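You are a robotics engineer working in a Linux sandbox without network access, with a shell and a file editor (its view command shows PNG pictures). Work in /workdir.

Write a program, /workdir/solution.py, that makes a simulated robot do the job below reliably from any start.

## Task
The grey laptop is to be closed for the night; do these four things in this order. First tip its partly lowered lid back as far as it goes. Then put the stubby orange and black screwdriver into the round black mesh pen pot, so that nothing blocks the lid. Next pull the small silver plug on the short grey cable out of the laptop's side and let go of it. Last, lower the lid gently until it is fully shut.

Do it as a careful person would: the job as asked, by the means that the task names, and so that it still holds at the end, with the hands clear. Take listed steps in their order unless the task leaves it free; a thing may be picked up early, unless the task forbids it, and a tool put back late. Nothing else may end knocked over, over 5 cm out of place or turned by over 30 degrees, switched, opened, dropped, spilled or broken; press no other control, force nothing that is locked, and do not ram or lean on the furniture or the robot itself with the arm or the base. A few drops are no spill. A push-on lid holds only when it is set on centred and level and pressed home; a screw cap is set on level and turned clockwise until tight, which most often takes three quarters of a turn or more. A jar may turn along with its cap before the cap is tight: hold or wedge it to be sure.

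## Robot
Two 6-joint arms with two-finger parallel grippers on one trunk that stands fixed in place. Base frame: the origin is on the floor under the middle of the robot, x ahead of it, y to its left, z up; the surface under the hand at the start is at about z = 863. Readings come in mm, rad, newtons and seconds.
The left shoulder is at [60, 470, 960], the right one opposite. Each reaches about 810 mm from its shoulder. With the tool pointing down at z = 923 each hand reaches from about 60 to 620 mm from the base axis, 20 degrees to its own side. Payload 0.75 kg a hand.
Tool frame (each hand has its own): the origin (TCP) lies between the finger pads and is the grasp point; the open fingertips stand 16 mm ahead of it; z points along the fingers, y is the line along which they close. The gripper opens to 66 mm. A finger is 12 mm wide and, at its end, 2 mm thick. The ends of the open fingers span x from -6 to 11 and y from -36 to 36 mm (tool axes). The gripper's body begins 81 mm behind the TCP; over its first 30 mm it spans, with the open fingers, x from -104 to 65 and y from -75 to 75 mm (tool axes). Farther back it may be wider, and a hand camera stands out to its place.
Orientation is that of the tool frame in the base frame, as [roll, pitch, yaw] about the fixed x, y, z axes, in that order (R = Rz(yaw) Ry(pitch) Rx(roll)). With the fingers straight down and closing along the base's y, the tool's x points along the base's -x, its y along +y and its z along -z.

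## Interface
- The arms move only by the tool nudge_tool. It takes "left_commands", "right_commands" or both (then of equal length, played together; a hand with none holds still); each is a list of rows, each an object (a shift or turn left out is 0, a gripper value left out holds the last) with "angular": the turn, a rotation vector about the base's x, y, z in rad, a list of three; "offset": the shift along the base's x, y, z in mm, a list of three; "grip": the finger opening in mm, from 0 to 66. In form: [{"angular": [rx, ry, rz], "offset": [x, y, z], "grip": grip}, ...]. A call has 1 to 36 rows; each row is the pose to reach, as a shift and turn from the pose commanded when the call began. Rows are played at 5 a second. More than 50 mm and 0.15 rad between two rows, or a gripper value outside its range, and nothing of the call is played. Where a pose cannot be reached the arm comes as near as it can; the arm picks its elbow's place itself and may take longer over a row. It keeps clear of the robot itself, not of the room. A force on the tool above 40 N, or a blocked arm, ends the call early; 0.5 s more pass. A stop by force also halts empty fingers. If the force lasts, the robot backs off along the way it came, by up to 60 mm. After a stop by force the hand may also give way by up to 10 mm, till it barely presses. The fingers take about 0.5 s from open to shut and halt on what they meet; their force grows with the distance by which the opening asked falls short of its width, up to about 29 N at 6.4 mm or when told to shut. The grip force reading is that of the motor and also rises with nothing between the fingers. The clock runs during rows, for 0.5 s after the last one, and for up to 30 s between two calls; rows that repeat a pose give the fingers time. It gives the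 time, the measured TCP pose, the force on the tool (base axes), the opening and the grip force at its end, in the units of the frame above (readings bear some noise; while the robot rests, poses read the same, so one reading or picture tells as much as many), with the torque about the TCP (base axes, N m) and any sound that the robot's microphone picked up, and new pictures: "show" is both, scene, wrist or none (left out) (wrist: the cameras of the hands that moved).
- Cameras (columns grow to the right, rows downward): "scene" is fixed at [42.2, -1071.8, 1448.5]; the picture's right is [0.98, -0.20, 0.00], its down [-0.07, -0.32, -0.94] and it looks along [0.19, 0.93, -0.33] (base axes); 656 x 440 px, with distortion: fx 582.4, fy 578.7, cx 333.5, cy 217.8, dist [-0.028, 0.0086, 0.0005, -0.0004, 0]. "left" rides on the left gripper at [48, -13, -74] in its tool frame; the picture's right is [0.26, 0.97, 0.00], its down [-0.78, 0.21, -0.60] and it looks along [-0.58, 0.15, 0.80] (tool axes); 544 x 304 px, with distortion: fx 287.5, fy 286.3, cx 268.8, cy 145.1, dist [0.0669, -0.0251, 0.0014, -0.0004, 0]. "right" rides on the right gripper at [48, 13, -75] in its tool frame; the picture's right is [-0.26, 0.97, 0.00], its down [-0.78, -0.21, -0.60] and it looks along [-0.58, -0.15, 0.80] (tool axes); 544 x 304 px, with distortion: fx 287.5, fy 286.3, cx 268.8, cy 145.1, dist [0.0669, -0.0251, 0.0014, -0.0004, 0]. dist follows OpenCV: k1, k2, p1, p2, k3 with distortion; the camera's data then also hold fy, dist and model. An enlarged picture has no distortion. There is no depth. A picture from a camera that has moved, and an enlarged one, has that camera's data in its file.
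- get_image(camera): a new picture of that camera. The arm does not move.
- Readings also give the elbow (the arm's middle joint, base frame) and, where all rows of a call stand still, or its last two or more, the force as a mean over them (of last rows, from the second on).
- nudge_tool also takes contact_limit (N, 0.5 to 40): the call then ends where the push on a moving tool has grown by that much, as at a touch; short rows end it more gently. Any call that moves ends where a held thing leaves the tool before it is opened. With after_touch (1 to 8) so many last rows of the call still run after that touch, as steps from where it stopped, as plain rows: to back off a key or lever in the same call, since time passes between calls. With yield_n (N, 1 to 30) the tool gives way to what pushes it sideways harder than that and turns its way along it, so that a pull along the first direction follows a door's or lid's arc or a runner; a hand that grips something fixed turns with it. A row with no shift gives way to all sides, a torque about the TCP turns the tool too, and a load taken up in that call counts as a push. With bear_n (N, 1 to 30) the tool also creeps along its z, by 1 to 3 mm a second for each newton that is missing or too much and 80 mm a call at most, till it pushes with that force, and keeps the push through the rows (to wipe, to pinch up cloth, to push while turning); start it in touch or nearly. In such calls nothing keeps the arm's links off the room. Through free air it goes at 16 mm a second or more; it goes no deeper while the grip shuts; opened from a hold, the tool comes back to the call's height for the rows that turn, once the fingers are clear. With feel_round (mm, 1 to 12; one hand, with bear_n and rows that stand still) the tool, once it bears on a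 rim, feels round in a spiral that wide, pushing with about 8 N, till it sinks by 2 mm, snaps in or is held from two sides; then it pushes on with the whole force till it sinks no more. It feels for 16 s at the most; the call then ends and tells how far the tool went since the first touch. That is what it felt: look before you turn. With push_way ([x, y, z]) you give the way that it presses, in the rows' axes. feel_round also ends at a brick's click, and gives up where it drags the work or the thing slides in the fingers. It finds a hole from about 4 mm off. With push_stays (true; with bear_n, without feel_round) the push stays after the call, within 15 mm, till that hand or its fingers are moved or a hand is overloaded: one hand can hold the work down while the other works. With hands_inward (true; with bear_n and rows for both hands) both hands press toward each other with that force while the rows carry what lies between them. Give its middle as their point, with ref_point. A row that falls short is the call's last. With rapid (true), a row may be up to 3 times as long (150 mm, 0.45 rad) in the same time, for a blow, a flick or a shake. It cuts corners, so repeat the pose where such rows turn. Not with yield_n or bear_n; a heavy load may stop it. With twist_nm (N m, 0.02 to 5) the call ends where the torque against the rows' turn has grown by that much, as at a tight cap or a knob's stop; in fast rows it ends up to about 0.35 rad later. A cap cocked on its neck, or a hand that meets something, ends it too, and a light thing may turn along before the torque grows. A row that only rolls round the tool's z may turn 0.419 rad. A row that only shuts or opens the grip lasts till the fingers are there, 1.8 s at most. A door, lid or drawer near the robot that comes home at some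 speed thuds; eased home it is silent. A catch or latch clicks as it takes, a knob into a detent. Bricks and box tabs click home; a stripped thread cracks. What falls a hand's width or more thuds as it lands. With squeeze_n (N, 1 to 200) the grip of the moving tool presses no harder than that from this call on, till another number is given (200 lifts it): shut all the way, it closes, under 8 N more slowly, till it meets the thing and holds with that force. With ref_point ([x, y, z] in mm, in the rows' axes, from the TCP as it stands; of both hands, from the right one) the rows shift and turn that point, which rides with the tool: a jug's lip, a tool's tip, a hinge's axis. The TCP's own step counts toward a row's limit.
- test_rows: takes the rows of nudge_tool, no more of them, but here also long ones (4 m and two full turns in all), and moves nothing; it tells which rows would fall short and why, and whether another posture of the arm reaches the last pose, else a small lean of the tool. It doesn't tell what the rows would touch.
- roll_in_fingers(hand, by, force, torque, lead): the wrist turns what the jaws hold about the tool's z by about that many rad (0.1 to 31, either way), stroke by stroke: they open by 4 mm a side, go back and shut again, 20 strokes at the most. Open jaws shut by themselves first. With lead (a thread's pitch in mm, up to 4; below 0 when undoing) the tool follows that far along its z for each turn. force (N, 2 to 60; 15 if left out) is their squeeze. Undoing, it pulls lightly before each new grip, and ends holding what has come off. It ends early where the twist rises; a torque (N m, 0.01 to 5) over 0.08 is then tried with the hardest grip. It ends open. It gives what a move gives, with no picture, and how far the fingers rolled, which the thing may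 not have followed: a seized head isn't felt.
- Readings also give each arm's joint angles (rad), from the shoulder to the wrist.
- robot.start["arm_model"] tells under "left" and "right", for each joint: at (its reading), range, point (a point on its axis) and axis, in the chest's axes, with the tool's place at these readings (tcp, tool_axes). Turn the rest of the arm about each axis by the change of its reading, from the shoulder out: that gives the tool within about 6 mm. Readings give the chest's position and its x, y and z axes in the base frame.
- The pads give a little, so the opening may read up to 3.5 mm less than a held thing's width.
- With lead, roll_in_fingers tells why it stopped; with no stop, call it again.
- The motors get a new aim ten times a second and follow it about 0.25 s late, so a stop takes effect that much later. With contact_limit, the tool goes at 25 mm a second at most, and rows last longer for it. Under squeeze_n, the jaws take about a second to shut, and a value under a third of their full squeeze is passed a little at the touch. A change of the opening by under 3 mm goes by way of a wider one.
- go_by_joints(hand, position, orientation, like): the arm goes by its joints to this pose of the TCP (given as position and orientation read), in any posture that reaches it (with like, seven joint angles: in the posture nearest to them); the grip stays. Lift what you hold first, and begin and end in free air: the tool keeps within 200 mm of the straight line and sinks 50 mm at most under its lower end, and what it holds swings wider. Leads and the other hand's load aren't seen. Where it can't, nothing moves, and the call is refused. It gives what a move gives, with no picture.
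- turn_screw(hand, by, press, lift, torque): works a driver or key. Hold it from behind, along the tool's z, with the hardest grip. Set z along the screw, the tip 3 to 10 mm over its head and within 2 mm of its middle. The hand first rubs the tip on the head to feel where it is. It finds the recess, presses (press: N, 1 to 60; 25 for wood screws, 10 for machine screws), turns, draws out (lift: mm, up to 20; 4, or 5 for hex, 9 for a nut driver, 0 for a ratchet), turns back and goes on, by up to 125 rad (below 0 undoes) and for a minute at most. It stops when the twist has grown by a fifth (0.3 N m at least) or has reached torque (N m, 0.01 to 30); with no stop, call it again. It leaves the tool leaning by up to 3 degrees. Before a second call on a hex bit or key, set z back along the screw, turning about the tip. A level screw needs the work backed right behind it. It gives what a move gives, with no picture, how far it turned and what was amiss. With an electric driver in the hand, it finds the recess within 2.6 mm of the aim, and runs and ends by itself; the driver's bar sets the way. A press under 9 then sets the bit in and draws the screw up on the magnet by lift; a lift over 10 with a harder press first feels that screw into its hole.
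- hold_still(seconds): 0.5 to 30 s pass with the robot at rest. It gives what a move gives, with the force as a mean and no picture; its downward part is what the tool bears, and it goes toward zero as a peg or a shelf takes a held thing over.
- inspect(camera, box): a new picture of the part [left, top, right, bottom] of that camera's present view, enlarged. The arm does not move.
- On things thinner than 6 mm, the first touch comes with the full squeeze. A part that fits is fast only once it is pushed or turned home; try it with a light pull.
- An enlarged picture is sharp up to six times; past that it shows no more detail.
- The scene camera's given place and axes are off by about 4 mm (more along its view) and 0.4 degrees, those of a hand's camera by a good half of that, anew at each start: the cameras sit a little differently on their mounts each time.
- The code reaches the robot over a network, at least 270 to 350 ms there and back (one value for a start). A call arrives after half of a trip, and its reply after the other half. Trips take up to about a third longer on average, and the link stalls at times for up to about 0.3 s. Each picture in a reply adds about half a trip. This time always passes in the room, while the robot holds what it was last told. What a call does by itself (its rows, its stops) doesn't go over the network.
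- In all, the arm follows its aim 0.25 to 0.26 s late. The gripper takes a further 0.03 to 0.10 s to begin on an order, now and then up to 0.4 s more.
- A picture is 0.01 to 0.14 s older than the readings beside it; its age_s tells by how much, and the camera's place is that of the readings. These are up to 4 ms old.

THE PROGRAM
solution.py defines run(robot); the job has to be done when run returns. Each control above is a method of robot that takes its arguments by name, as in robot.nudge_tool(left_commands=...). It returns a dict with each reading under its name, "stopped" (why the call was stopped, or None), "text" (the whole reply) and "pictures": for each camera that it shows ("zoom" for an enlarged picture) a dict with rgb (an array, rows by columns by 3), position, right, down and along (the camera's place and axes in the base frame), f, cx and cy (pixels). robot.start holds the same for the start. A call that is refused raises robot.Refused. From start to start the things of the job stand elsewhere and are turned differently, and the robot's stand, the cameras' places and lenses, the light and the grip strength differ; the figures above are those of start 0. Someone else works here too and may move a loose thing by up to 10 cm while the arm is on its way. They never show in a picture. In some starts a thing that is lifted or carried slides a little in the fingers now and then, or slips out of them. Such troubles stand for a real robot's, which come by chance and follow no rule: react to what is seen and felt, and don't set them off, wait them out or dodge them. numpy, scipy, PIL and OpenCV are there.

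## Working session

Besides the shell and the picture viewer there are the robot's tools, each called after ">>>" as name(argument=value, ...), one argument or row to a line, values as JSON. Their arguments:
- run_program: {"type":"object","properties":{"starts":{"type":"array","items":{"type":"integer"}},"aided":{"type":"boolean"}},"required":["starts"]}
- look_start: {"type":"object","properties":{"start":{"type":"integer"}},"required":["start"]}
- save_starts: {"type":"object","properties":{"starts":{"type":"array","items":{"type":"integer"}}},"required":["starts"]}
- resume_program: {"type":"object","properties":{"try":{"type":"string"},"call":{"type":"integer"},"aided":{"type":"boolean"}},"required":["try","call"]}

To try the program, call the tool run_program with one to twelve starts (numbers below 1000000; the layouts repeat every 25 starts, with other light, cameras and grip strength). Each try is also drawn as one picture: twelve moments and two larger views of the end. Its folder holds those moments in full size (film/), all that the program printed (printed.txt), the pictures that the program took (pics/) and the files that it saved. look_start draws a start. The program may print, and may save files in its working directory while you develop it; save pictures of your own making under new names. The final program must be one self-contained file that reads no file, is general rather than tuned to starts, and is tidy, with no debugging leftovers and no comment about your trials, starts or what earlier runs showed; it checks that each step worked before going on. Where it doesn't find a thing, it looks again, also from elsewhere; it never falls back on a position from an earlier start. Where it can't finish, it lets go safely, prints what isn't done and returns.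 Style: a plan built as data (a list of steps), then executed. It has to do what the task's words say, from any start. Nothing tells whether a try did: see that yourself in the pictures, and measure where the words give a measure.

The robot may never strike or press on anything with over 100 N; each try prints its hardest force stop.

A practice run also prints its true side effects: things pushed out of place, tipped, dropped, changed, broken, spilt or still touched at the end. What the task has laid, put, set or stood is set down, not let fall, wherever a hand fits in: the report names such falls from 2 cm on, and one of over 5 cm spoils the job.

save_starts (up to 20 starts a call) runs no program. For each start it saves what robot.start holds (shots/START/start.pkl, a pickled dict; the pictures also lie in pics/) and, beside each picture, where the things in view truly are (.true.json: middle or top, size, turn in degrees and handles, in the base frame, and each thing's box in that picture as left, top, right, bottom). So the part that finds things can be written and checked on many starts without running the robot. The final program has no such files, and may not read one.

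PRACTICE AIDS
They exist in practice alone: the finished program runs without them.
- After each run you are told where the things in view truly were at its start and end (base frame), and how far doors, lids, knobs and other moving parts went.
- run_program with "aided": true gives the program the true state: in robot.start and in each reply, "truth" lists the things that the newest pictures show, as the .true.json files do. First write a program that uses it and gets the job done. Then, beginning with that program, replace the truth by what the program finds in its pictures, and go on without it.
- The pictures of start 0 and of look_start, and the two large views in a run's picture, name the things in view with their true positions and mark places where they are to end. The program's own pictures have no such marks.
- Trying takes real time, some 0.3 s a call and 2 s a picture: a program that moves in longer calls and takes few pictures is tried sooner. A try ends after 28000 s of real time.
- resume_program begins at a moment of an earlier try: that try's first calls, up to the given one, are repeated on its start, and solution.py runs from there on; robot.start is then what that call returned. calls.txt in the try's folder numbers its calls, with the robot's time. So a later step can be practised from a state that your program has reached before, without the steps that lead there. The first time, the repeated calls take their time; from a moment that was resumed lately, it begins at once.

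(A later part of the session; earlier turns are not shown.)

>>> look_start(
  start=10,
)

```text
time_s: 0.0
left_position: [295.5, 195.4, 1188.5]
left_orientation: [3.135, -0.009, 3.14]
left_wrist_force: [0.5, -0.1, -0.4]
left_torque: [-0.01, -0.05, -0.04]
left_grip_width: 66.1
left_grasp_force: 0.0
left_joint angles: [0.86, 0.129, 0.0, 0.96, 0.002, 2.063, 0.859]
left_elbow: [123.9, 396.1, 1250.1]
right_position: [300.5, -469.9, 1158.6]
right_orientation: [-3.141, -0.005, 3.138]
right_wrist_force: [-0.1, -0.4, 1.5]
right_torque: [0.04, 0.06, 0.0]
right_grip_width: 66.1
right_grasp_force: 0.0
right_joint angles: [0.0, -0.337, 0.0, 1.583, 0.0, 1.901, 0.002]
right_elbow: [17.1, -469.9, 1262.9]
chest position: [-0.2, 0.2, 960.0]
chest axes: [[1.0, 0.0, 0.0], [0.0, 1.0, 0.0], [0.0, 0.0, 1.0]]
pictures: runs/003_start10/pics/000_scene.png, runs/003_start10/pics/000_right.png, runs/003_start10/pics/000_left.png
```

View /workdir/runs/003_start10/pics/000_scene.png

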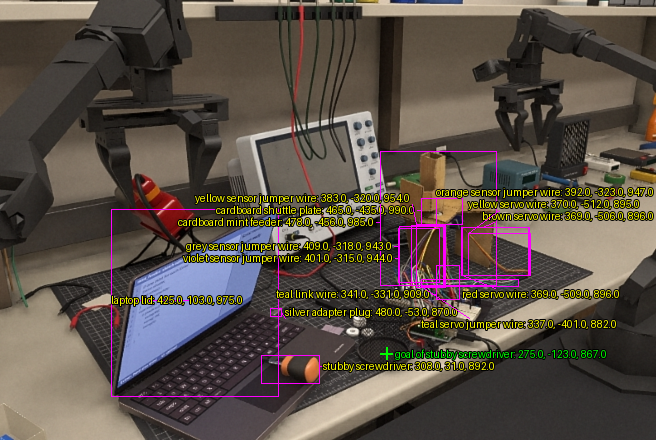

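```bash
cd /workdir; python3 -c "
from PIL import Image
for c in ['scene']:
    ims=[Image.open(f'shots/{s}/pics/000_{c}.png') for s in range(13,25)]
    w,h=ims[0].size
    M=Image.new('RGB',(w*3,h*4))
    for i,m in enumerate(ims): M.paste(m,(i%3*w,i//3*h))
    M.save(f'/tmp/m_{c}.png')
"
```

```text
(no output)
```

View /tmp/m_scene.png

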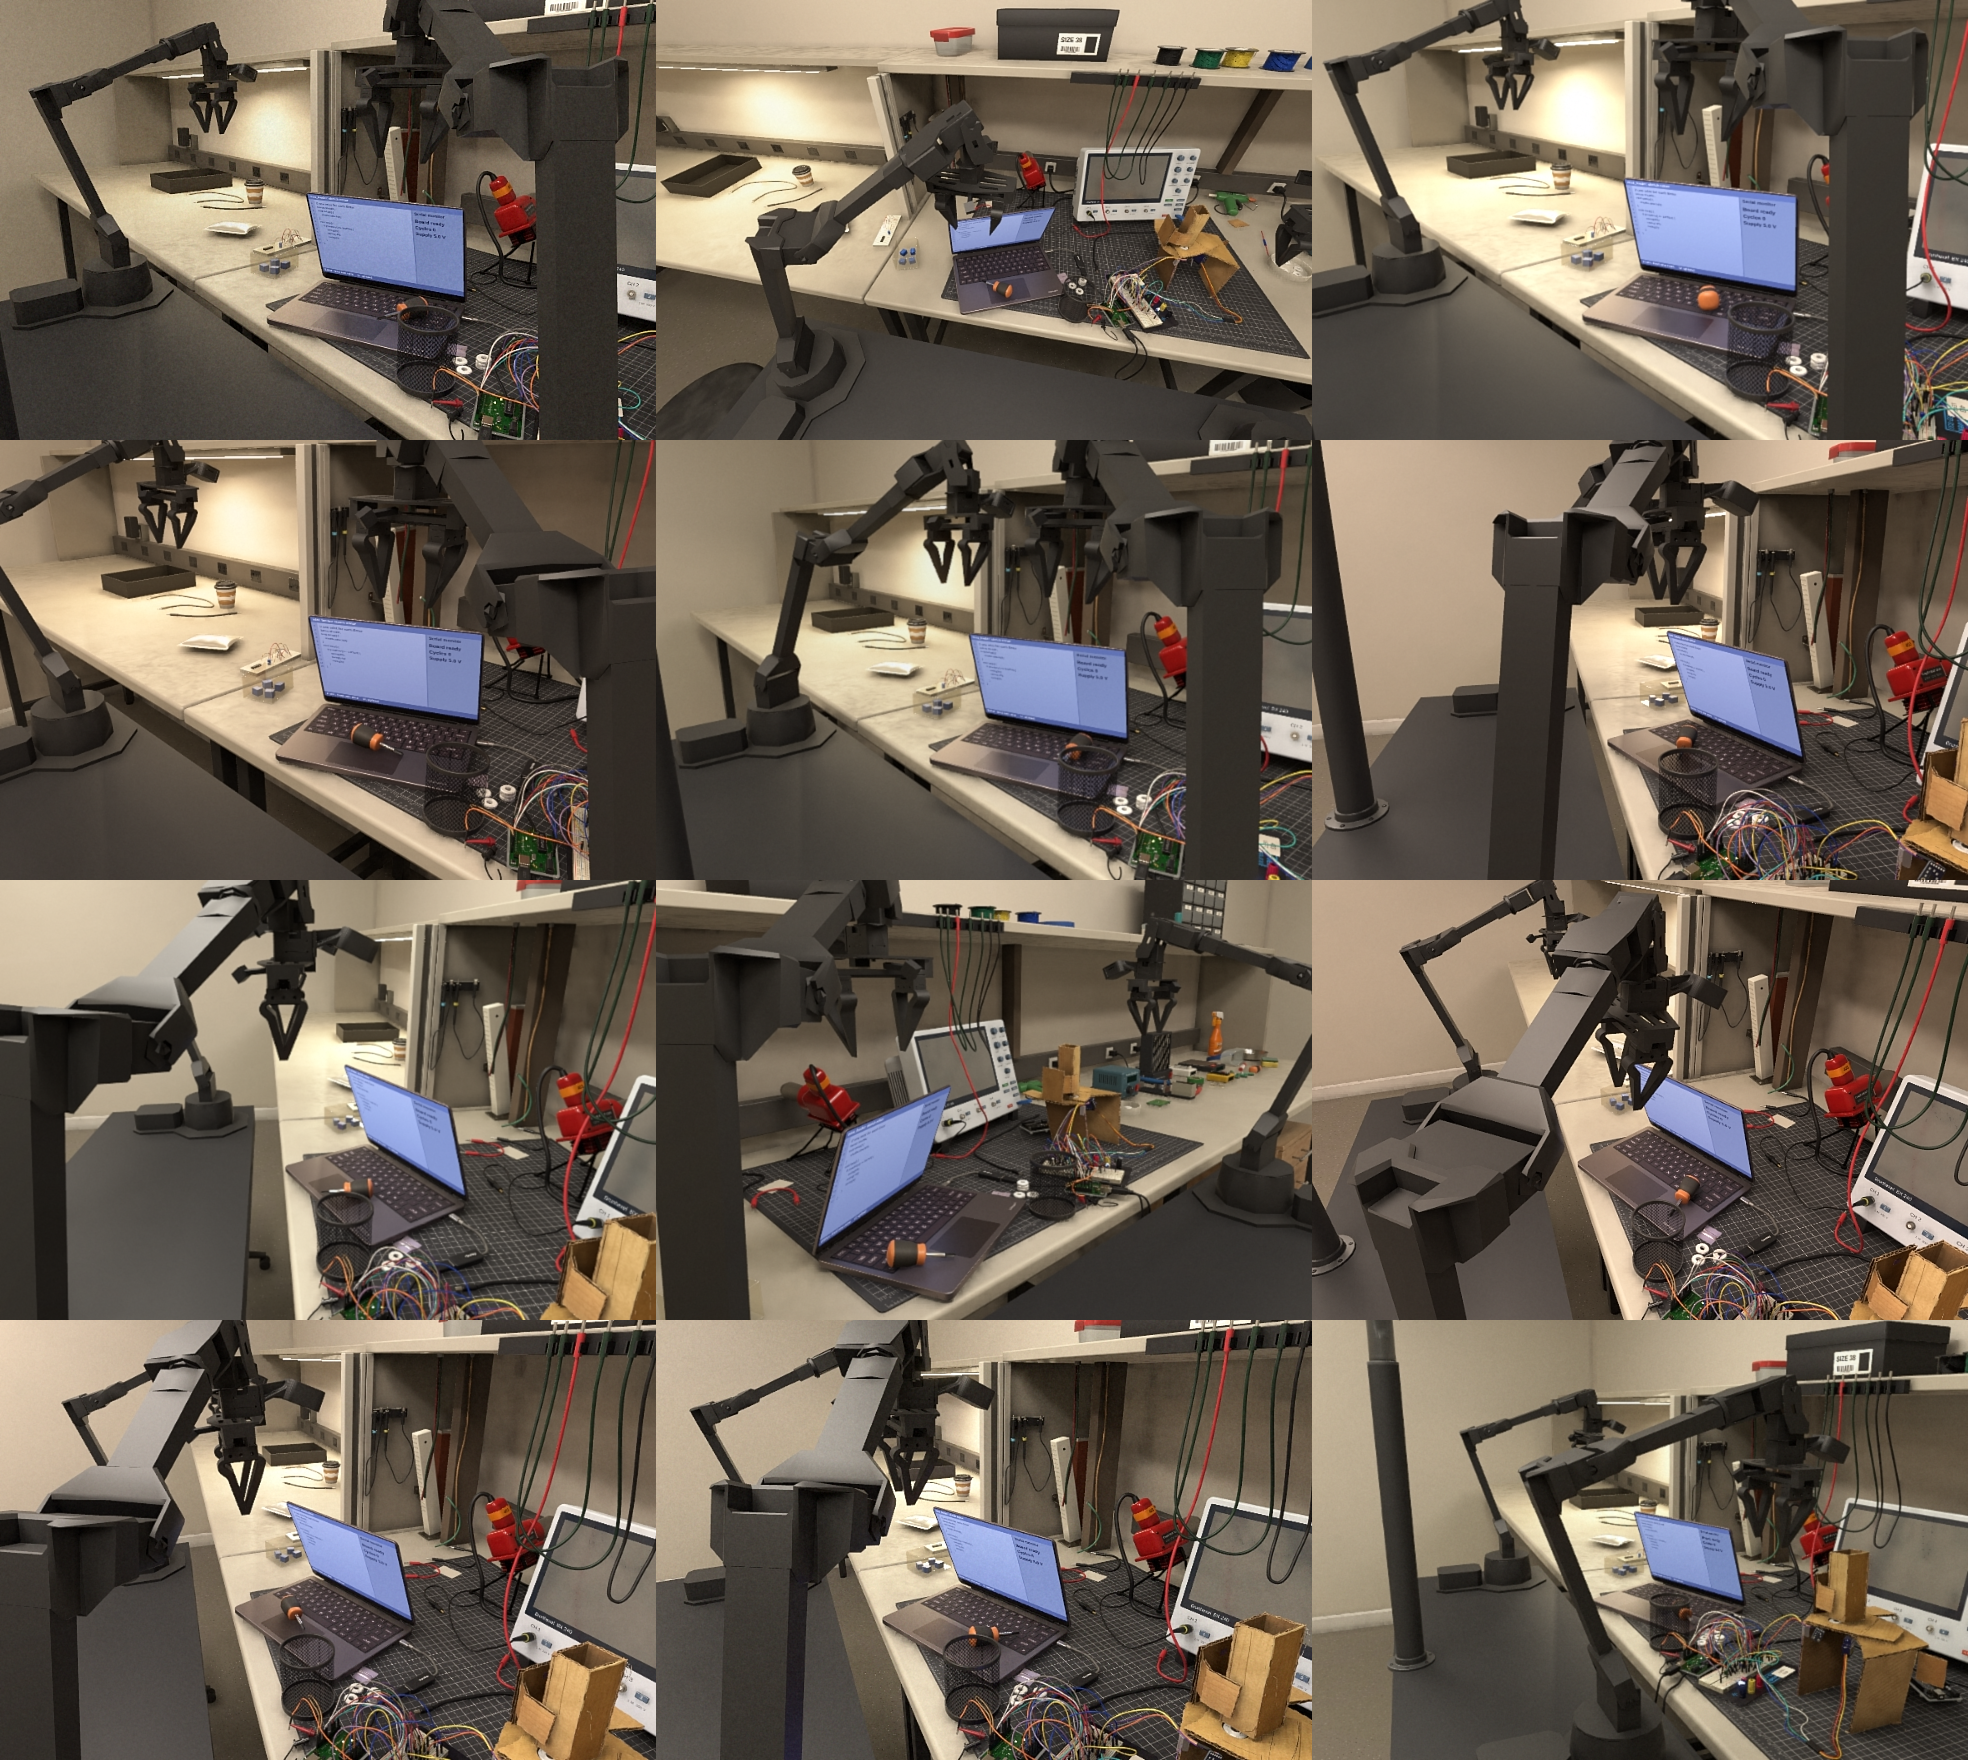

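```bash
cd /workdir; mkdir -p dev; cat > dev/base.py <<'E'
import numpy as np, pickle, os, time
from scipy.spatial.transform import Rotation as Rot
np.set_printoptions(precision=1,suppress=True,linewidth=200)
LOG=[]
def unit(v): v=np.array(v,float); return v/np.linalg.norm(v)
def frame(z,y):
    z=unit(z); y=np.array(y,float); y=unit(y-z*(y@z)); return np.column_stack([np.cross(y,z),y,z])
class H:
    def __init__(s,robot,side):
        s.r=robot; s.side=side; s.last=robot.start
    @property
    def p(s): return np.array(s.last[s.side+'_position'])
    @property
    def R(s): return Rot.from_euler('xyz',s.last[s.side+'_orientation']).as_matrix()
    def rows(s,rows,tag='',**k):
        s.last=s.r.nudge_tool(**{s.side+'_commands':rows},**k)
        LOG.append((tag,s.side,s.last))
        L=s.last
        print(tag,s.side,'t',L['time_s'],s.p,'F',L[s.side+'_wrist_force'],'w',L[s.side+'_grip_width'],L[s.side+'_grasp_force'],'q',L[s.side+'_joint angles'],L['stopped'],{k:v for k,v in L.items() if 'sound' in k})
        return s.last
    def path(s,poses,grip=None,tag='',step=30,ang=0.12,**k):
        p0,R0=s.p,s.R; rows=[]; pp,Rp=p0,R0
        for p,R in poses:
            p=np.array(p,float)
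            rv=Rot.from_matrix(R@Rp.T).as_rotvec()
            n=int(max(1,np.ceil(np.linalg.norm(p-pp)/step),np.ceil(np.linalg.norm(rv)/ang)))
            for i in range(1,n+1):
                rows.append((pp+(p-pp)*i/n,Rot.from_rotvec(rv*i/n).as_matrix()@Rp))
            pp,Rp=p,R
        while rows:
            part,rows=rows[:36],rows[36:]
            rr=[dict(offset=(p-p0).tolist(),angular=Rot.from_matrix(R@R0.T).as_rotvec().tolist(),**({} if grip is None else {'grip':grip})) for p,R in part]
            s.rows(rr,tag,**k)
            if s.last['stopped']: break
            p0,R0=part[-1]
        return s.last
    def go(s,p,R,**k): return s.path([(p,R)],**k)
    def snap(s,tag='',cam=None,box=None):
        r=s.r.inspect(camera=cam or s.side,box=box) if box else s.r.get_image(camera=cam or s.side)
        d=dict(s.last); d.update(r); LOG.append((tag,s.side,d)); return r
def save(): pickle.dump(LOG,open('log.pkl','wb'))
def truth(r,name):
    T=r['truth']
    T=T['things'] if isinstance(T,dict) else T
    for t in T:
        if t['name']==name and 'centre' in t: return t
E
cat > dev/e1.py <<'E'
def run(robot):
    print(os.getcwd(),os.listdir('.'))
    print(str(robot.start['truth'])[:300])
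    L=truth(robot.start,'laptop lid'); piv=np.array(L['pivot']); a=unit(L['axis']); u=np.array([a[1],-a[0],0]); Z=np.array([0,0,1.])
    W=lambda x,y,z: piv*[1,1,0]+u*x+a*y+Z*z
    r=H(robot,'right'); l=H(robot,'left')
    LOG.append(('start','right',robot.start))
    o=r.snap('z',cam='scene',box=[270,160,520,400]); print(o['text'],[k for k in o], {k:(v if k!='rgb' else v.shape) for k,v in o['pictures']['zoom'].items()})
    r.snap('z',cam='scene',box=[140,20,260,130])
    o=r.go(W(-200,-60,1170),frame(-Z,-a),tag='v'); print(o['text'],[k for k in o])
    o=r.snap('v'); print(o['text'],[k for k in o]); print([t['name'] for t in o['truth']])
    o=r.snap('z',box=[136,0,408,152]); print({k:(v if k!='rgb' else v.shape) for k,v in o['pictures']['zoom'].items()})
    r.go(r.p,r.R,grip=0); r.snap('closed')
    r.go(r.p,r.R,grip=20); r.snap('20')
    save()
E
cat dev/base.py dev/e1.py > solution.py; python3 -c "
from scipy.spatial.transform import Rotation as R
print(R.from_euler('xyz',[-3.133, -0.003, 3.141]).as_matrix().round(2))"
```

```text
[[-1.    0.   -0.  ]
 [ 0.    1.   -0.01]
 [ 0.   -0.01 -1.  ]]
```

```bash
cd /workdir; sed -i 's/frame(-Z,-a)/frame(-Z,a)/' dev/e1.py; cat dev/base.py dev/e1.py > solution.py
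```

```text
(no output)
```

>>> run_program(
  starts=[1],
  aided=true,
)

```text
start 1: the program ran to its end; ended at 7 s after 9 calls; force stops 0; side effects: none; picture: runs/004_start1/film.png
truly, at the start (base frame, mm): laptop lid middle [425.0, 53.0, 975.0], turned to 70.0 degrees (shut 0.0, open 130.0); stubby screwdriver middle [344.0, -21.0, 892.0], turned 128.0 degrees; pen pot top [275.0, -173.0, 867.0], turned -90.0 degrees; silver adapter plug middle [480.0, -103.0, 870.0], turned 23.0 degrees; pen pot middle [275.0, -173.0, 912.0], turned -90.0 degrees; rear white controller jumper wire middle [322.0, -292.0, 933.0]; brown header bridge wire middle [270.0, -237.0, 899.0]; grey ground jumper wire middle [337.0, -286.0, 931.0]; front white controller jumper wire middle [321.0, -296.0, 925.0]; red supply jumper wire middle [326.0, -300.0, 926.0]; orange hook clip jumper wire middle [272.0, -266.0, 899.0]; front blue controller jumper wire middle [332.0, -301.0, 927.0]; green controller jumper wire middle [344.0, -283.0, 919.0]; orange signal jumper wire middle [338.0, -294.0, 922.0]; violet controller jumper wire middle [353.0, -274.0, 916.0]; teal controller jumper wire middle [323.0, -306.0, 920.0]
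truly, at the end (base frame, mm): laptop lid middle [425.0, 53.0, 975.0], turned to 70.0 degrees (shut 0.0, open 130.0); stubby screwdriver middle [344.0, -21.0, 892.0], turned 128.0 degrees; pen pot top [275.0, -173.0, 867.0], turned -90.0 degrees; silver adapter plug middle [480.0, -103.0, 870.0], turned 23.0 degrees; pen pot middle [275.0, -173.0, 912.0], turned -90.0 degrees; brown header bridge wire middle [270.0, -237.0, 899.0]; rear white controller jumper wire middle [322.0, -292.0, 933.0]; grey ground jumper wire middle [337.0, -286.0, 931.0]; front white controller jumper wire middle [321.0, -296.0, 925.0]; violet controller jumper wire middle [353.0, -274.0, 916.0]; green controller jumper wire middle [344.0, -283.0, 919.0]; orange hook clip jumper wire middle [272.0, -266.0, 899.0]; red supply jumper wire middle [326.0, -300.0, 926.0]; front blue controller jumper wire middle [332.0, -301.0, 927.0]; left arrow key middle [386.0, -62.0, 876.0], slid to -0.0 (shut 0.0, open 1.0); orange signal jumper wire middle [338.0, -294.0, 922.0]
truly, parts that move: laptop lid turns from 0 (shut) to 130 (open) degrees: 70 at the start, 70 to 70 on the way, 70 at the end; left arrow key slides from 0 (shut) to 1 (open) mm: -0 at the start, -0 to -0 on the way, -0 at the end
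44, 656, 3)}
v right t 2.6 [ 277.7  -98.4 1180.8] F [-0.2, -2.5, 1.9] w 66.0 0.1 q [1.038, 0.459, 0.0, 0.476, 0.005, 2.192, 0.791] None {}
time_s: 2.6
left_position: [300.8, 470.3, 1188.4]
left_orientation: [3.141, -0.009, 3.14]
left_wrist_force: [0.7, -0.2, 1.2]
left_torque: [-0.02, -0.03, -0.03]
left_grip_width: 66.0
left_grasp_force: 0.0
left_joint angles: [-0.002, -0.297, 0.0, 1.442, 0.0, 2.005, -0.003]
left_elbow: [28.8, 470.1, 1264.1]
right_position: [277.7, -98.4, 1180.8]
right_orientation: [3.129, 0.007, -2.89]
right_wrist_force: [-0.2, -2.5, 1.9]
right_torque: [0.21, -0.03, 0.03]
right_grip_width: 66.0
right_grasp_force: 0.1
right_joint angles: [1.038, 0.459, 0.0, 0.476, 0.005, 2.192, 0.791]
right_elbow: [154.9, -309.0, 1201.9]
right hand out of reach, approached as far as the arm can: row 3 (row 3: joint 5 at its end (1 is at the shoulder); short by 11.0 mm and 0.052 rad)
right joints allow a turn about the tool's z of: [2.269, -3.84]
chest position: [-0.3, -0.0, 960.1]
chest axes: [[1.0, 0.0, 0.0], [0.0, 1.0, 0.0], [0.0, 0.0, 1.0]] ['stopped', 'text', 'time_s', 'left_position', 'left_orientation', 'left_wrist_force', 'left_torque', 'left_grip_width', 'left_grasp_force', 'left_joint angles', 'left_elbow', 'right_position', 'right_orientation', 'right_wrist_force', 'right_torque', 'right_grip_width', 'right_grasp_force', 'right_joint angles', 'right_elbow', 'right hand out of reach, approached as far as the arm can', "right joints allow a turn about the tool's z of", 'chest position', 'chest axes', 'truth', 'pictures']
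taken ['stopped', 'text', 'taken', 'truth', 'pictures']
['laptop lid', 'stubby screwdriver', 'pen pot', 'silver adapter plug', 'pen pot', 'brown header bridge wire', 'rear white controller jumper wire', 'grey ground jumper wire', 'front white controller jumper wire', 'violet controller jumper wire', 'green controller jumper wire', 'orange hook clip jumper wire', 'red supply jumper wire', 'front blue controller jumper wire', 'left arrow key', 'orange signal jumper wire']
{'position': array([ 227.5,  -99.1, 1255.8]), 'right': array([0., 1., 0.]), 'down': array([ 0.8, -0. ,  0.6]), 'along': array([ 0.6,  0. , -0.8]), 'f': 582.9, 'cx': 265.5, 'cy': 292.2, 'age_s': 0.12, 'rgb': (307, 544, 3)}
 right t 4.9 [ 277.4  -97.7 1179.6] F [-1.3, -3.6, -0.3] w 0.0 17.7 q [1.04, 0.459, 0.0, 0.482, 0.003, 2.19, 0.787] None {}
 right t 6.7 [ 276.8  -97.6 1178.6] F [-6.0, -9.5, -7.0] w 19.9 0.1 q [1.042, 0.461, 0.0, 0.483, 0.003, 2.19, 0.787] None {}
```

```bash
cd /workdir/runs/004_start1; ls -R . | head -60; head -c 1500 printed.txt; cat calls.txt; cat > /workdir/dev/mont.py <<'E'
import sys,glob
from PIL import Image, ImageDraw
def mont(files,cols=3,out='/tmp/m.png',scale=1.0,label=True):
    ims=[Image.open(f).convert('RGB') if isinstance(f,str) else Image.fromarray(f) for f in files]
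    ims=[m.resize((int(m.width*scale),int(m.height*scale)),Image.LANCZOS) for m in ims]
    w=max(m.width for m in ims);h=max(m.height for m in ims)
    M=Image.new('RGB',(w*cols,h*((len(ims)+cols-1)//cols)))
    for i,m in enumerate(ims):
        if label and isinstance(files[i],str): ImageDraw.Draw(m).text((3,3),'/'.join(files[i].split('/')[-3::2]),fill=(255,255,0))
        M.paste(m,(i%cols*w,i//cols*h))
    M.save(out)
if __name__=='__main__': mont(sys.argv[3:],int(sys.argv[1]),scale=float(sys.argv[2]))
E
python3 /workdir/dev/mont.py 2 1.2 $(ls pics/*.png | grep -v 000_)
```

```text
.:
calls.txt
film
film.png
log.pkl
pics
printed.txt
solution.py

./film:
00_0s.png
01_0s.png
02_0s.png
03_5s.png
04_5s.png
05_5s.png
06_5s.png
07_5s.png
08_5s.png
09_7s.png
10_7s.png
11_7s.png

./pics:
000_left.json
000_left.png
000_right.json
000_right.png
000_scene.json
000_scene.png
001_zoom.json
001_zoom.png
002_zoom.json
002_zoom.png
004_right.json
004_right.png
005_zoom.json
005_zoom.png
007_right.json
007_right.png
010_right.json
010_right.png
/workdir/runs/004_start1 ['.link', 'solution.py', 'printed.txt', 'pics']
[{'name': 'laptop lid', 'centre': [425.0, 53.0, 975.0], 'handles': [[393.0, 39.0, 1072.0]], 'moves': 'turns', 'axis': [-0.39, 0.92, 0.0], 'pivot': [455.0, 66.0, 877.0], 'now': 70.0, 'shut_open': [0.0, 130.0]}, {'name': 'stubby screwdriver', 'centre': [344.0, -21.0, 892.0], 'size': [95.0, 36.0, 33.0]
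1.83 times; it has an f, cx and cy of its own ['stopped', 'text', '1.83 times; it has an f, cx and cy of its own', 'truth', 'pictures'] {'position': array([-221.4, -511.3, 1358.5]), 'right': array([ 0.7, -0.7,  0. ]), 'down': array([-0.3, -0.3, -0.9]), 'along': array([ 0.6,  0.7, -0.4]), 'f': 886.6, 'cx': 214.5, 'cy': 106.7, 'age_s': 0.105, 'rgb': (444, 656, 3)}
v right t 2.6 [ 277.7  -98.4 1180.8] F [-0.2, -2.5, 1.9] w 66.0 0.1 q [1.038, 0.459, 0.0, 0.476, 0.005, 2.192, 0.791] None {}
time_s: 2.6
left_position: [300.8, 470.3, 1188.4]
left_orientation: [3.141, -0.009, 3.14]
left_wrist_force: [0.7, -0.2, 1.2]
left_torque: [-0.02, -0.03, -0.03]
left_grip_width: 66.0
left_grasp_force: 0.0
left_joint angles: [-0.002, -0.297, 0.0, 1.442, 0.0, 2.005, -0.003]
left_elbow: [28.8, 470.1, 1264.1]
right_position: [277.7, -98.4, 1180.8]
right_orientation: [3.129, 0.007, -2.89]
right_wrist_force: [-0.2, -2.5, 1.9]
right_torque: [0.21, -0.03, 0.03]
right_grip_width: 66.0
right_grasp_force: 0.1
right_joint angles: [1.038, 0.459, 0.0, 0.476, 0.005, 2.192, 0.791]
right_elbow: [154.9, -309.0, 1201.9]
right hand out of reach, ap1 0.2 s inspect
2 0.7 s inspect
3 2.6 s nudge_tool
4 2.9 s get_image
5 3.4 s inspect
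6 4.9 s nudge_tool
7 5.3 s get_image
8 6.7 s nudge_tool
9 7.0 s get_image
```

View /tmp/m.png

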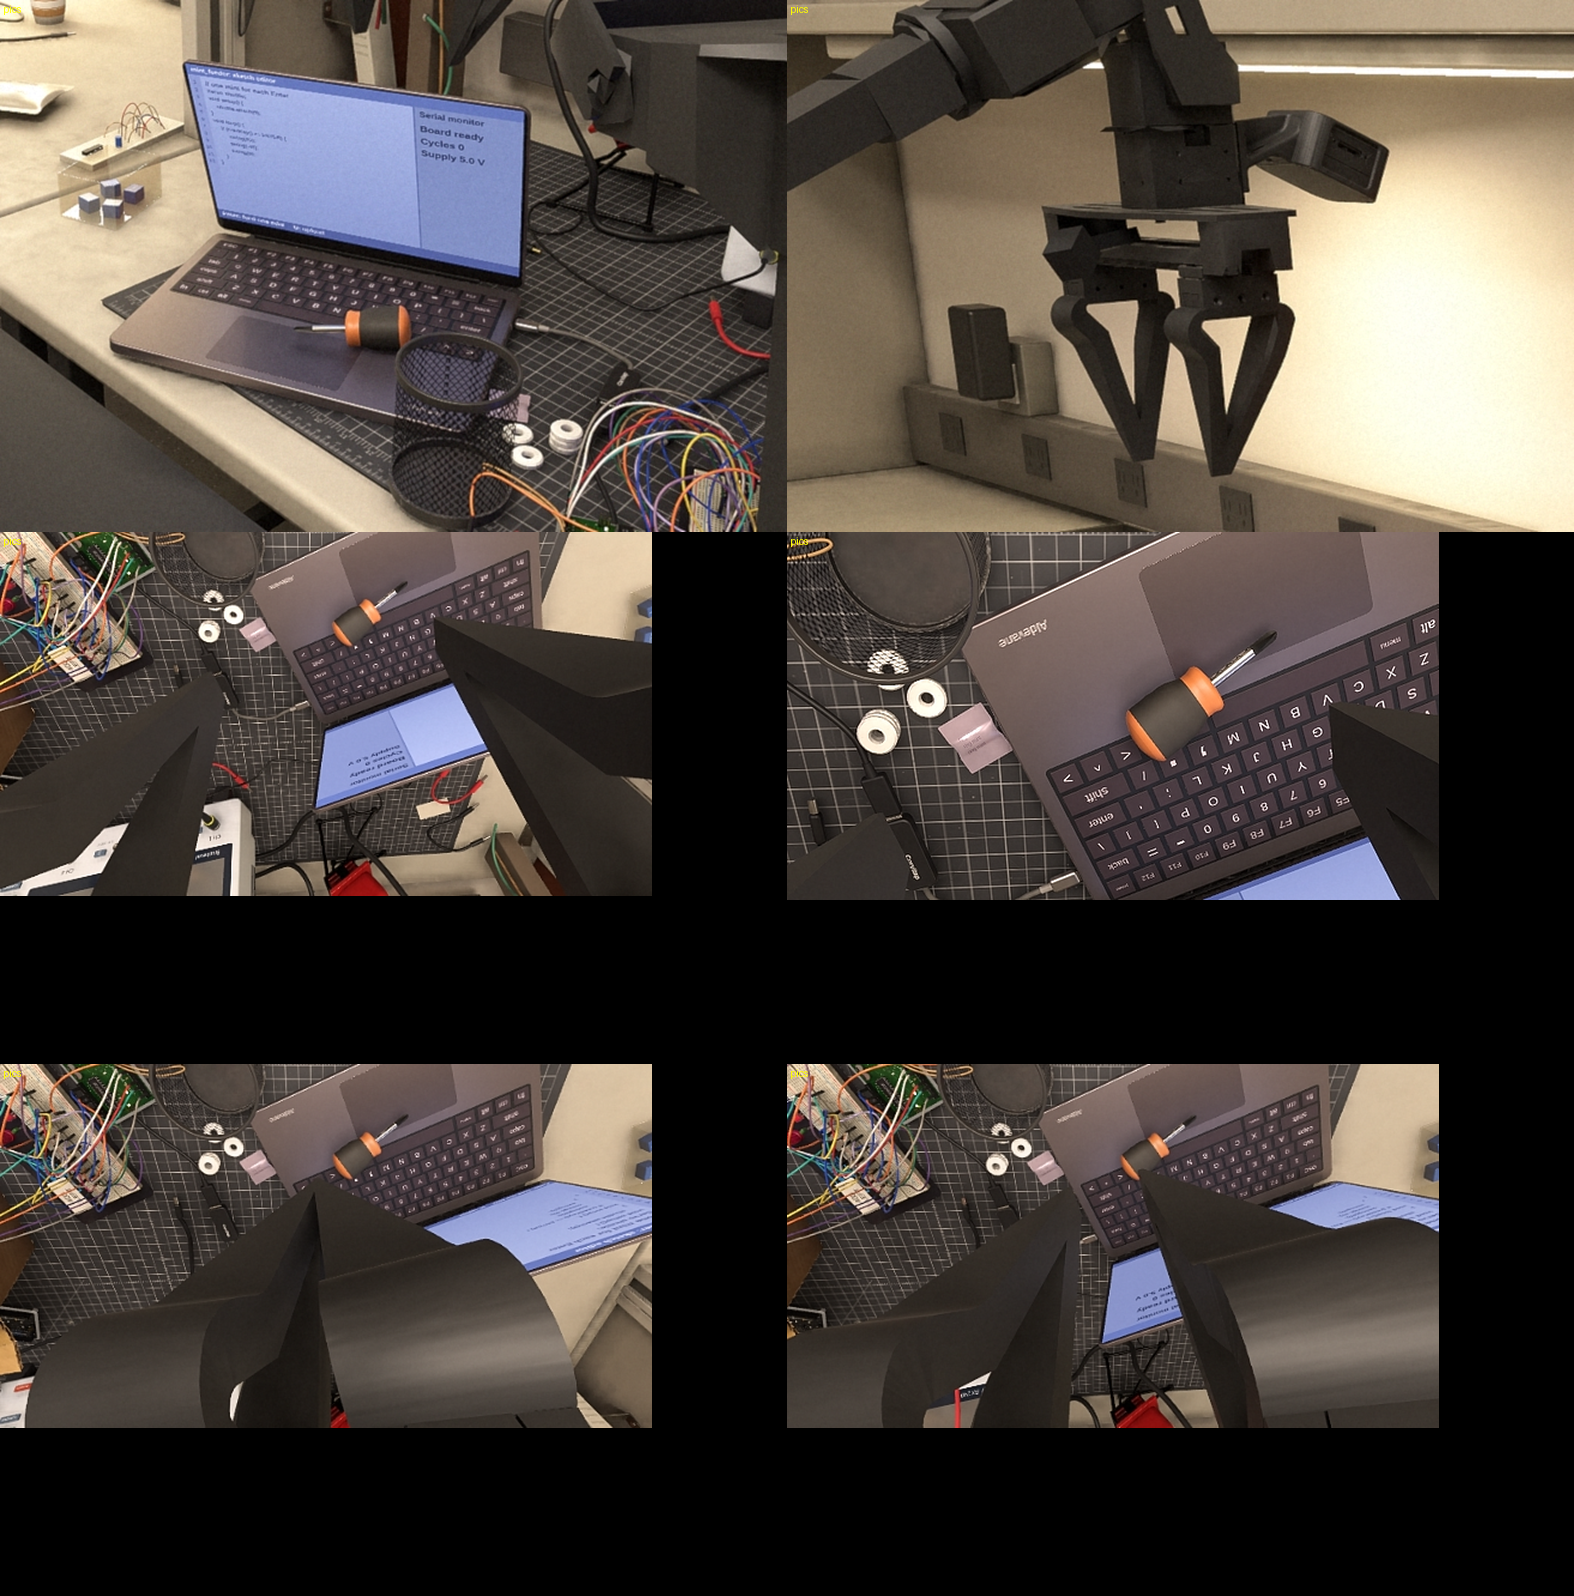

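```bash
cd /workdir; cat >> dev/base.py <<'E'
Z=np.array([0,0,1.])
def rz(a): c,s=np.cos(a),np.sin(a); return np.array([[c,-s,0],[s,c,0],[0,0,1]])
def ry(a): c,s=np.cos(a),np.sin(a); return np.array([[c,0,s],[0,1,0],[-s,0,c]])
def rot(ax,a): return Rot.from_rotvec(unit(ax)*a).as_matrix()
L1,L2,L3,BEND=305.9,300.0,199.7,0.196
def fk(side,q):
    s=1 if side=='right' else -1; S=np.array([60,-470*s,960.])
    A=rz(s*q[0]); E=S+A@ry(q[1]+BEND)@Z*L1; B=A@ry(q[1]+q[2]); W=E+B@Z*L2
    R=B@rz(s*q[3])@ry(q[4])@rz(s*q[5]); return W+R@Z*L3,R,E,W
def ik(side,p,R):
    s=1 if side=='right' else -1; S=np.array([60,-470*s,960.])
    w=p-R[:,2]*L3-S; d=np.linalg.norm(w)
    if d>L1+L2: return None,d
    h=np.arctan2(w[1],w[0]); g=np.arctan2(np.hypot(w[0],w[1]),w[2])
    q1=g-np.arccos((L1**2+d*d-L2**2)/(2*L1*d))-BEND; q2=np.pi-np.arccos((L1**2+L2**2-d*d)/(2*L1*L2))+BEND
    M=(rz(h)@ry(q1+q2)).T@R
    return np.array([s*h,q1,q2,s*np.arctan2(M[1,2],M[0,2]),np.arccos(M[2,2]),s*np.arctan2(M[2,1],-M[2,0])]),d
def ok(side,p,R):
    q,d=ik(side,p,R)
    return q is not None and d<595 and q[1]<1.18 and 0.2<q[4]<2.15 and abs(q[3])<2.9 and abs(q[5])<2.9
E
cat > dev/cam.py <<'E'
import numpy as np,cv2,pickle,json
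def KD(p): return np.array([[p['f'],0,p['cx']],[0,p.get('fy',p['f']),p['cy']],[0,0,1.]]),np.array(p.get('dist',np.zeros(5)),float)
def RC(p):
    U,_,V=np.linalg.svd(np.column_stack([p['right'],p['down'],p['along']])); return U@V,np.array(p['position'],float)
def rays(p,px):
    K,D=KD(p); n=cv2.undistortPoints(np.array(px,float).reshape(-1,1,2),K,D).reshape(-1,2); return np.c_[n,np.ones(len(n))]
def proj(p,X,pose=None):
    R,C=pose or RC(p); K,D=KD(p); x=(np.array(X,float).reshape(-1,3)-C)@R
    return cv2.projectPoints(x,np.zeros(3),np.zeros(3),K,D)[0].reshape(-1,2)
def shot(s):
    d=pickle.load(open(f'/workdir/shots/{s}/start.pkl','rb')); T={}
    for c in ['scene','left','right']:
        for t in json.load(open(f'/workdir/shots/{s}/pics/000_{c}.true.json'))['things']:
            if 'centre' in t: T[t['name']]=t
    return d,T
E
cat > /tmp/t.py <<'E'
import sys; sys.path.insert(0,'/workdir/dev')
from base import *; from cam import *
def tri(obs,z=None):
    A=np.zeros((3,3));b=np.zeros(3)
    for s,px in obs:
        d,T=shot(s);p=d['pictures']['scene'];R,C=RC(p);C=C-np.array(T['laptop lid']['pivot'])*[1,1,0];v=unit(R@rays(p,px)[0])
        if z: return C+v*(z-C[2])/v[2]
        M=np.eye(3)-np.outer(v,v);A+=M;b+=M@C
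    return np.linalg.solve(A,b)
print('rel pivot, base axes')
print('partition bottom',tri([(8,(283,235))],861),'top',tri([(8,(278,32)),(19,(420,45)),(14,(225,75))]))
print('cable rack left',tri([(14,(415,80)),(10,(217,13)),(3,(466,47)),(20,(240,42))]))
print('cable loop low',tri([(10,(312,162)),(3,(563,238)),(9,(490,212))]), tri([(10,(345,162)),(3,(602,232)),(9,(515,210))]))
print('heat gun top',tri([(14,(372,155)),(10,(140,178)),(8,(466,163)),(11,(476,177))]))
print('scope top-left',tri([(14,(422,149)),(10,(238,160)),(8,(557,148)),(11,(535,170))]))
print('scope bot-left',tri([(14,(418,222)),(10,(266,260)),(8,(552,270)),(11,(505,305))]))
print('table edge',tri([(8,(185,312))],861),tri([(8,(450,395))],861))
d,T=shot(10)
for k in T:
    if 'card' in k: print(T[k])
for s in [0,10,5]:
  d,T=shot(s)
  for side in ['left','right']:
    q=np.delete(d['arm_model'][side]['at'],2); p,R,E,W=fk(side,q); print(p-d[side+'_position'],E-d[side+'_elbow'],(ik(side,p,R)[0]-q)*1000)
E
python3 /tmp/t.py
```

```text
rel pivot, base axes
partition bottom [153.4 397.9 861. ] top [ 115.1  354.3 1360.9]
cable rack left [ 166.6 -166.8 1363.1]
cable loop low [ 188.8 -362.9 1083.8] [ 185.  -440.3 1093.6]
heat gun top [ 304.1  -46.6 1074.3]
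scope top-left [ 259.8 -226.3 1122.3]
scope bot-left [ 191.3 -254.3  889.9]
table edge [-277.  305.  861.] [-250.7 -203.4  861. ]
{'name': 'cardboard shuttle plate', 'centre': [465.0, -435.0, 990.0], 'moves': 'turns', 'axis': [0.0, 0.0, 1.0], 'pivot': [445.0, -440.0, 993.0], 'now': -0.0, 'shut_open': [-60.0, 110.0], 'box': [283, 113, 399, 211]}
{'name': 'cardboard mint feeder', 'centre': [478.0, -456.0, 985.0], 'size': [209.0, 185.0, 245.0], 'yaw': -90.0, 'tilt': 0, 'foot_top_z': [863.0, 1108.0], 'box': [246, 50, 457, 292]}
[0.  0.3 0. ] [-0.3  0.1 -0.4] [ 0.  0.  0.  0. -0. -0.]
[0.  0.1 0.2] [0.2 0.5 0.3] [ 0.  0.  0.  0. -0.  0.]
[-0.  -0.   0.2] [-0.1 -0.4 -0.3] [-0.  0. -0. -0.  0. -0.]
[-0.1 -0.1 -0.1] [ 0.2 -0.1  0. ] [ 0.  0. -0.  0.  0.  0.]
[ 0.2 -0.1 -0.1] [0.3 0.3 0.7] [ 0.  0. -0. -0. -0.  0.]
[0.  0.1 0.1] [-0.5 -0.1 -0.1] [ 0. -0.  0.  0.  0.  0.]
```

```bash
cd /workdir; cat > dev/e2.py <<'E'
def run(robot):
    L=truth(robot.start,'laptop lid'); piv=np.array(L['pivot']); a=unit(L['axis']); u=np.array([a[1],-a[0],0])
    W=lambda x,y,z: piv*[1,1,0]+u*x+a*y+Z*z
    r=H(robot,'right'); l=H(robot,'left')
    LOG.append(('start','right',robot.start))
    r.go([250,-380,1150],frame(-Z,[0,1,0]),tag='park')
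    t=np.radians(35); Rl=frame(-Z*np.cos(t)-a*np.sin(t),u)
    def arc(th,rad=190,off=0):
        th=np.radians(th); return W(-rad*np.cos(th)+off*np.sin(th),70,877+rad*np.sin(th)+off*np.cos(th))
    l.last=r.last
    l.go(W(-120,70,1150),Rl,tag='pre'); l.snap('L')
    l.go(arc(55,200),Rl,grip=0,tag='pre')
    l.snap('L');l.snap('s',cam='scene')
    for th in [65,75,85,95,105,115,122,126,129,131,133]:
        l.go(arc(th),Rl,tag='o%d'%th,step=8); print('    want',arc(th),'err',l.p-arc(th))
        if th in(75,105,133): l.snap('L');l.snap('s',cam='scene')
    l.path([(arc(110),Rl),(W(0,90,1150),Rl)],grip=66); l.snap('L')
    l.go([250,400,1150],frame(-Z,[0,1,0]),tag='park')
    r.last=l.last
    r.snap('s',cam='scene')
    rng=np.random.default_rng(0)
    r.go(W(-150,-120,1100),frame(-Z+0.2*u,a))
    n=0
    while n<36:
        p=W(rng.uniform(-230,-40),rng.uniform(-200,50),rng.uniform(1000,1120))
        h=np.arctan2(p[1]+470,p[0]-60); ya=h+rng.uniform(-1.3,1.3)
        R=frame(-Z+rz(h)@[rng.uniform(-.2,.7),rng.uniform(-.5,.5),0],rz(ya)@[0,1,0])
        if not ok('right',p,R): continue
        c=p+R@[48,13,-75]; v=R@[-0.45,-0.12,0.88]; g=c+v*(875-c[2])/v[2]-piv
        if not(-200<g@u<-20 and -170<g@a<100): continue
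        n+=1
        r.go(p,R,tag='c',step=40,ang=.14,show='wrist'); print('    err',r.p-p)
    save()
E
cat dev/base.py dev/e2.py > solution.py
```

```text
(no output)
```

>>> run_program(
  starts=[1],
  aided=true,
)

```text
start 1: the program ran to its end; ended at 129 s after 64 calls; force stops 0; side effects: none; picture: runs/005_start1/film.png
truly, at the start (base frame, mm): laptop lid middle [425.0, 53.0, 975.0], turned to 70.0 degrees (shut 0.0, open 130.0); stubby screwdriver middle [344.0, -21.0, 892.0], turned 128.0 degrees; pen pot top [275.0, -173.0, 867.0], turned -90.0 degrees; silver adapter plug middle [480.0, -103.0, 870.0], turned 23.0 degrees; pen pot middle [275.0, -173.0, 912.0], turned -90.0 degrees; rear white controller jumper wire middle [322.0, -292.0, 933.0]; brown header bridge wire middle [270.0, -237.0, 899.0]; grey ground jumper wire middle [337.0, -286.0, 931.0]; front white controller jumper wire middle [321.0, -296.0, 925.0]; red supply jumper wire middle [326.0, -300.0, 926.0]; orange hook clip jumper wire middle [272.0, -266.0, 899.0]; front blue controller jumper wire middle [332.0, -301.0, 927.0]; green controller jumper wire middle [344.0, -283.0, 919.0]; orange signal jumper wire middle [338.0, -294.0, 922.0]; violet controller jumper wire middle [353.0, -274.0, 916.0]; teal controller jumper wire middle [323.0, -306.0, 920.0]
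truly, at the end (base frame, mm): laptop lid middle [519.0, 93.0, 955.0], turned to 130.0 degrees (shut 0.0, open 130.0); stubby screwdriver middle [344.0, -21.0, 892.0], turned 128.0 degrees; pen pot top [275.0, -173.0, 867.0], turned -90.0 degrees; silver adapter plug middle [480.0, -103.0, 870.0], turned 23.0 degrees; up arrow key middle [394.0, -79.0, 876.0], slid to -0.0 (shut 0.0, open 1.0); slash key middle [400.0, -51.0, 876.0], slid to -0.0 (shut 0.0, open 1.0); right arrow key middle [401.0, -97.0, 876.0], slid to -0.0 (shut 0.0, open 1.0); semicolon key middle [412.0, -35.0, 876.0], slid to -0.0 (shut 0.0, open 1.0); apostrophe key middle [420.0, -52.0, 876.0], slid to -0.0 (shut 0.0, open 1.0); l key middle [405.0, -18.0, 876.0], slid to -0.0 (shut 0.0, open 1.0); m key middle [378.0, 2.0, 876.0], slid to -0.0 (shut 0.0, open 1.0); k key middle [398.0, 0.0, 876.0], slid to -0.0 (shut 0.0, open 1.0); enter key middle [430.0, -76.0, 876.0], slid to -0.0 (shut 0.0, open 1.0); p key middle [427.0, -24.0, 876.0], slid to -0.0 (shut 0.0, open 1.0); left bracket key middle [434.0, -41.0, 876.0], slid to -0.0 (shut 0.0, open 1.0); n key middle [370.0, 19.0, 876.0], slid to -0.0 (shut 0.0, open 1.0)
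truly, parts that move: laptop lid turns from 0 (shut) to 130 (open) degrees: 70 at the start, 70 to 130 on the way, 130 at the end; menu key slides from 0 (shut) to 1 (open) mm: -0 at the start, -0 to -0 on the way, -0 at the end; x key slides from 0 (shut) to 1 (open) mm: -0 at the start, -0 to -0 on the way, -0 at the end; left alt key slides from 0 (shut) to 1 (open) mm: -0 at the start, -0 to -0 on the way, -0 at the end; c key slides from 0 (shut) to 1 (open) mm: -0 at the start, -0 to -0 on the way, -0 at the end; z key slides from 0 (shut) to 1 (open) mm: -0 at the start, -0 to -0 on the way, -0 at the end; d key slides from 0 (shut) to 1 (open) mm: -0 at the start, -0 to -0 on the way, -0 at the end; s key slides from 0 (shut) to 1 (open) mm: -0 at the start, -0 to -0 on the way, -0 at the end
None {}
    err [-51.1  49.5 -15.7]
c right t 91.3 [ 325.8 -144.  1042.3] F [6.6, 12.2, 4.3] w 66.0 0.1 q [1.0, 0.009, 0.0, 1.67, -0.262, 1.175, -0.73] None {}
    err [ -0.3   0.6 -12.1]
c right t 94.0 [ 284.1  -60.  1043.7] F [-12.3, -17.3, -9.6] w 66.0 0.1 q [0.984, 0.429, 0.0, 1.038, 0.206, 1.731, 0.255] None {}
    err [ 1.2 -3.2 11.2]
c right t 96.2 [ 278.5  -10.1 1017.5] F [7.4, 20.6, 3.5] w 66.0 0.1 q [1.243, 0.321, 0.0, 1.333, -0.319, 1.21, 0.066] None {}
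    err [  1.6   4.2 -15.1]
c right t 98.2 [ 368.7  -98.3 1102.7] F [-12.5, -19.2, -12.6] w 66.0 0.0 q [1.004, 0.422, 0.0, 0.867, -0.314, 1.77, -0.871] None {}
    err [-3.  -0.2 14.6]
c right t 100.8 [ 276.5  -52.2 1085.4] F [3.5, 5.8, 5.7] w 66.0 0.1 q [1.136, 0.468, 0.0, 0.824, -0.108, 1.88, 0.332] None {}
    err [ 4.8 -1.9 -0.6]
c right t 102.8 [ 272.2  -17.8 1005.9] F [-1.9, -4.3, 2.8] w 66.0 0.1 q [1.03, 0.546, 0.0, 0.981, 0.26, 1.66, -0.237] None {}
    err [-5.2 -1.2  4.1]
c right t 104.8 [ 320.8 -140.6 1085. ] F [13.0, 12.4, 5.5] w 66.0 0.1 q [0.749, 0.152, 0.0, 1.332, 0.326, 1.593, -1.037] None {}
    err [  6.9   4.7 -11.5]
c right t 106.4 [ 319.7 -130.6 1082.5] F [11.9, 9.1, 5.0] w 66.0 0.1 q [0.784, -0.005, 0.0, 1.571, 0.309, 1.241, -0.738] None {}
    err [-1.3 -2.4  0.8]
c right t 109.7 [ 292.7   -9.5 1039.8] F [-7.0, -11.7, -3.8] w 66.0 0.1 q [1.0, 0.316, 0.0, 1.272, 0.283, 1.23, 0.974] None {}
    err [-2.4 -5.   6.8]
c right t 111.5 [ 397.   -78.4 1065.6] F [-15.3, -11.9, -9.0] w 66.0 0.1 q [0.724, 0.379, 0.0, 1.093, 0.365, 1.426, 1.152] None {}
    err [-2.9  2.5 -1.6]
c right t 114.1 [ 301.1 -112.1 1027.9] F [0.9, 0.9, 4.2] w 66.0 0.0 q [0.838, 0.394, 0.0, 1.178, 0.312, 1.785, 0.244] None {}
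    err [3.5 1.8 8.1]
c right t 117.1 [ 365.6  -70.7 1058.6] F [8.8, 13.6, 7.2] w 66.0 0.1 q [1.007, 0.552, 0.0, 0.789, -0.234, 1.792, -0.888] None {}
    err [  0.    0.1 -13.6]
c right t 120.7 [ 244.7    8.8 1011.8] F [8.3, 16.5, 2.5] w 66.0 0.0 q [1.15, 0.204, 0.0, 1.562, 0.182, 0.859, 0.866] None {}
    err [-0.1  0.2 -6. ]
c right t 124.3 [ 388.9  -26.6 1019.7] F [-16.4, -22.4, -8.9] w 66.0 0.0 q [0.956, 0.651, 0.0, 0.735, -0.065, 1.614, -0.866] None {}
    err [-4.4 -2.1 11.3]
c right t 126.5 [ 338.6 -167.5 1057.5] F [10.7, 10.8, 7.0] w 66.0 0.1 q [0.777, 0.021, 0.0, 1.574, 0.105, 1.319, -0.265] None {}
    err [ 4.7  4.3 -5.2]
c right t 128.6 [ 360.5  -62.5 1035.5] F [-13.1, -13.9, -6.5] w 66.0 0.2 q [0.791, 0.408, 0.0, 1.138, 0.377, 1.456, -1.007] None {}
    err [-1.7 -6.9  6.3]
```

```bash
cd /workdir/runs/005_start1; head -28 printed.txt | sed 's/ q \[.*\] / /'; python3 /workdir/dev/mont.py 3 0.9 $(ls pics/*.png | grep -v 000_ | head -12)
```

```text
park right t 2.3 [ 250.1 -379.1 1154.4] F [8.6, 4.5, 10.4] w 66.0 0.1 None {}
pre left t 5.7 [ 314.8   90.4 1144.5] F [-6.9, 10.4, -7.7] w 66.0 0.1 None {}
pre left t 7.8 [ 321.6   78.9 1048.8] F [-0.1, -2.3, 6.0] w 0.0 18.0 None {}
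o65 left t 10.6 [ 348.3   96.8 1045.3] F [-11.8, 8.0, -4.0] w 0.0 18.2 None {}
    want [ 353.8   99.1 1049.2] err [-5.5 -2.3 -3.9]
o75 left t 12.7 [ 384.6  112.8 1056.4] F [-13.5, 9.3, -8.1] w 0.0 17.7 None {}
    want [ 382.4  111.3 1060.5] err [ 2.2  1.5 -4.1]
o85 left t 15.2 [ 412.7  124.  1066.6] F [-14.4, 7.7, -6.6] w 0.0 17.9 None {}
    want [ 412.4  124.  1066.3] err [0.3 0.  0.3]
o95 left t 17.1 [ 443.7  137.1 1066.6] F [-16.3, 8.1, -6.7] w 0.0 17.9 None {}
    want [ 442.9  136.9 1066.3] err [0.8 0.2 0.3]
o105 left t 18.9 [ 472.4  148.7 1060.5] F [-16.8, 6.8, -6.6] w 0.0 17.4 None {}
    want [ 473.   149.6 1060.5] err [-0.6 -0.9 -0. ]
o115 left t 21.8 [ 502.9  162.4 1048.9] F [-17.2, 6.6, -6.5] w 0.0 17.6 None {}
    want [ 501.6  161.8 1049.2] err [ 1.3  0.6 -0.3]
o122 left t 23.2 [ 519.4  169.  1039. ] F [-18.7, 5.7, -6.0] w 0.0 17.9 None {}
    want [ 520.4  169.7 1038.1] err [-1.  -0.7  0.9]
o126 left t 24.5 [ 530.7  172.9 1030.7] F [-17.9, 6.3, -4.9] w 0.0 17.8 None {}
    want [ 530.5  174.  1030.7] err [ 0.2 -1.1 -0. ]
o129 left t 25.8 [ 535.2  174.3 1027.3] F [-17.0, 4.0, -1.1] w 0.0 18.1 None {}
    want [ 537.8  177.1 1024.7] err [-2.6 -2.8  2.6]
o131 left t 27.0 [ 541.6  178.8 1020.2] F [-18.5, 4.8, -0.9] w 0.0 18.1 None {}
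    want [ 542.4  179.1 1020.4] err [-0.8 -0.3 -0.2]
o133 left t 28.0 [ 548.6  181.6 1018.2] F [-8.2, 1.5, 4.5] w 0.0 18.3 None {}
    want [ 547.  181. 1016.] err [1.6 0.6 2.2]
 left t 31.2 [ 432.1  152.8 1129.7] F [0.6, 0.1, -7.9] w 65.5 0.0 None {}
park left t 34.8 [ 249.8  398.5 1170.2] F [9.1, -3.6, 8.6] w 65.5 0.0 None {}
 right t 38.4 [ 361.5 -108.6 1094.9] F [-10.4, -14.9, -8.9] w 66.0 0.0 None {}
```

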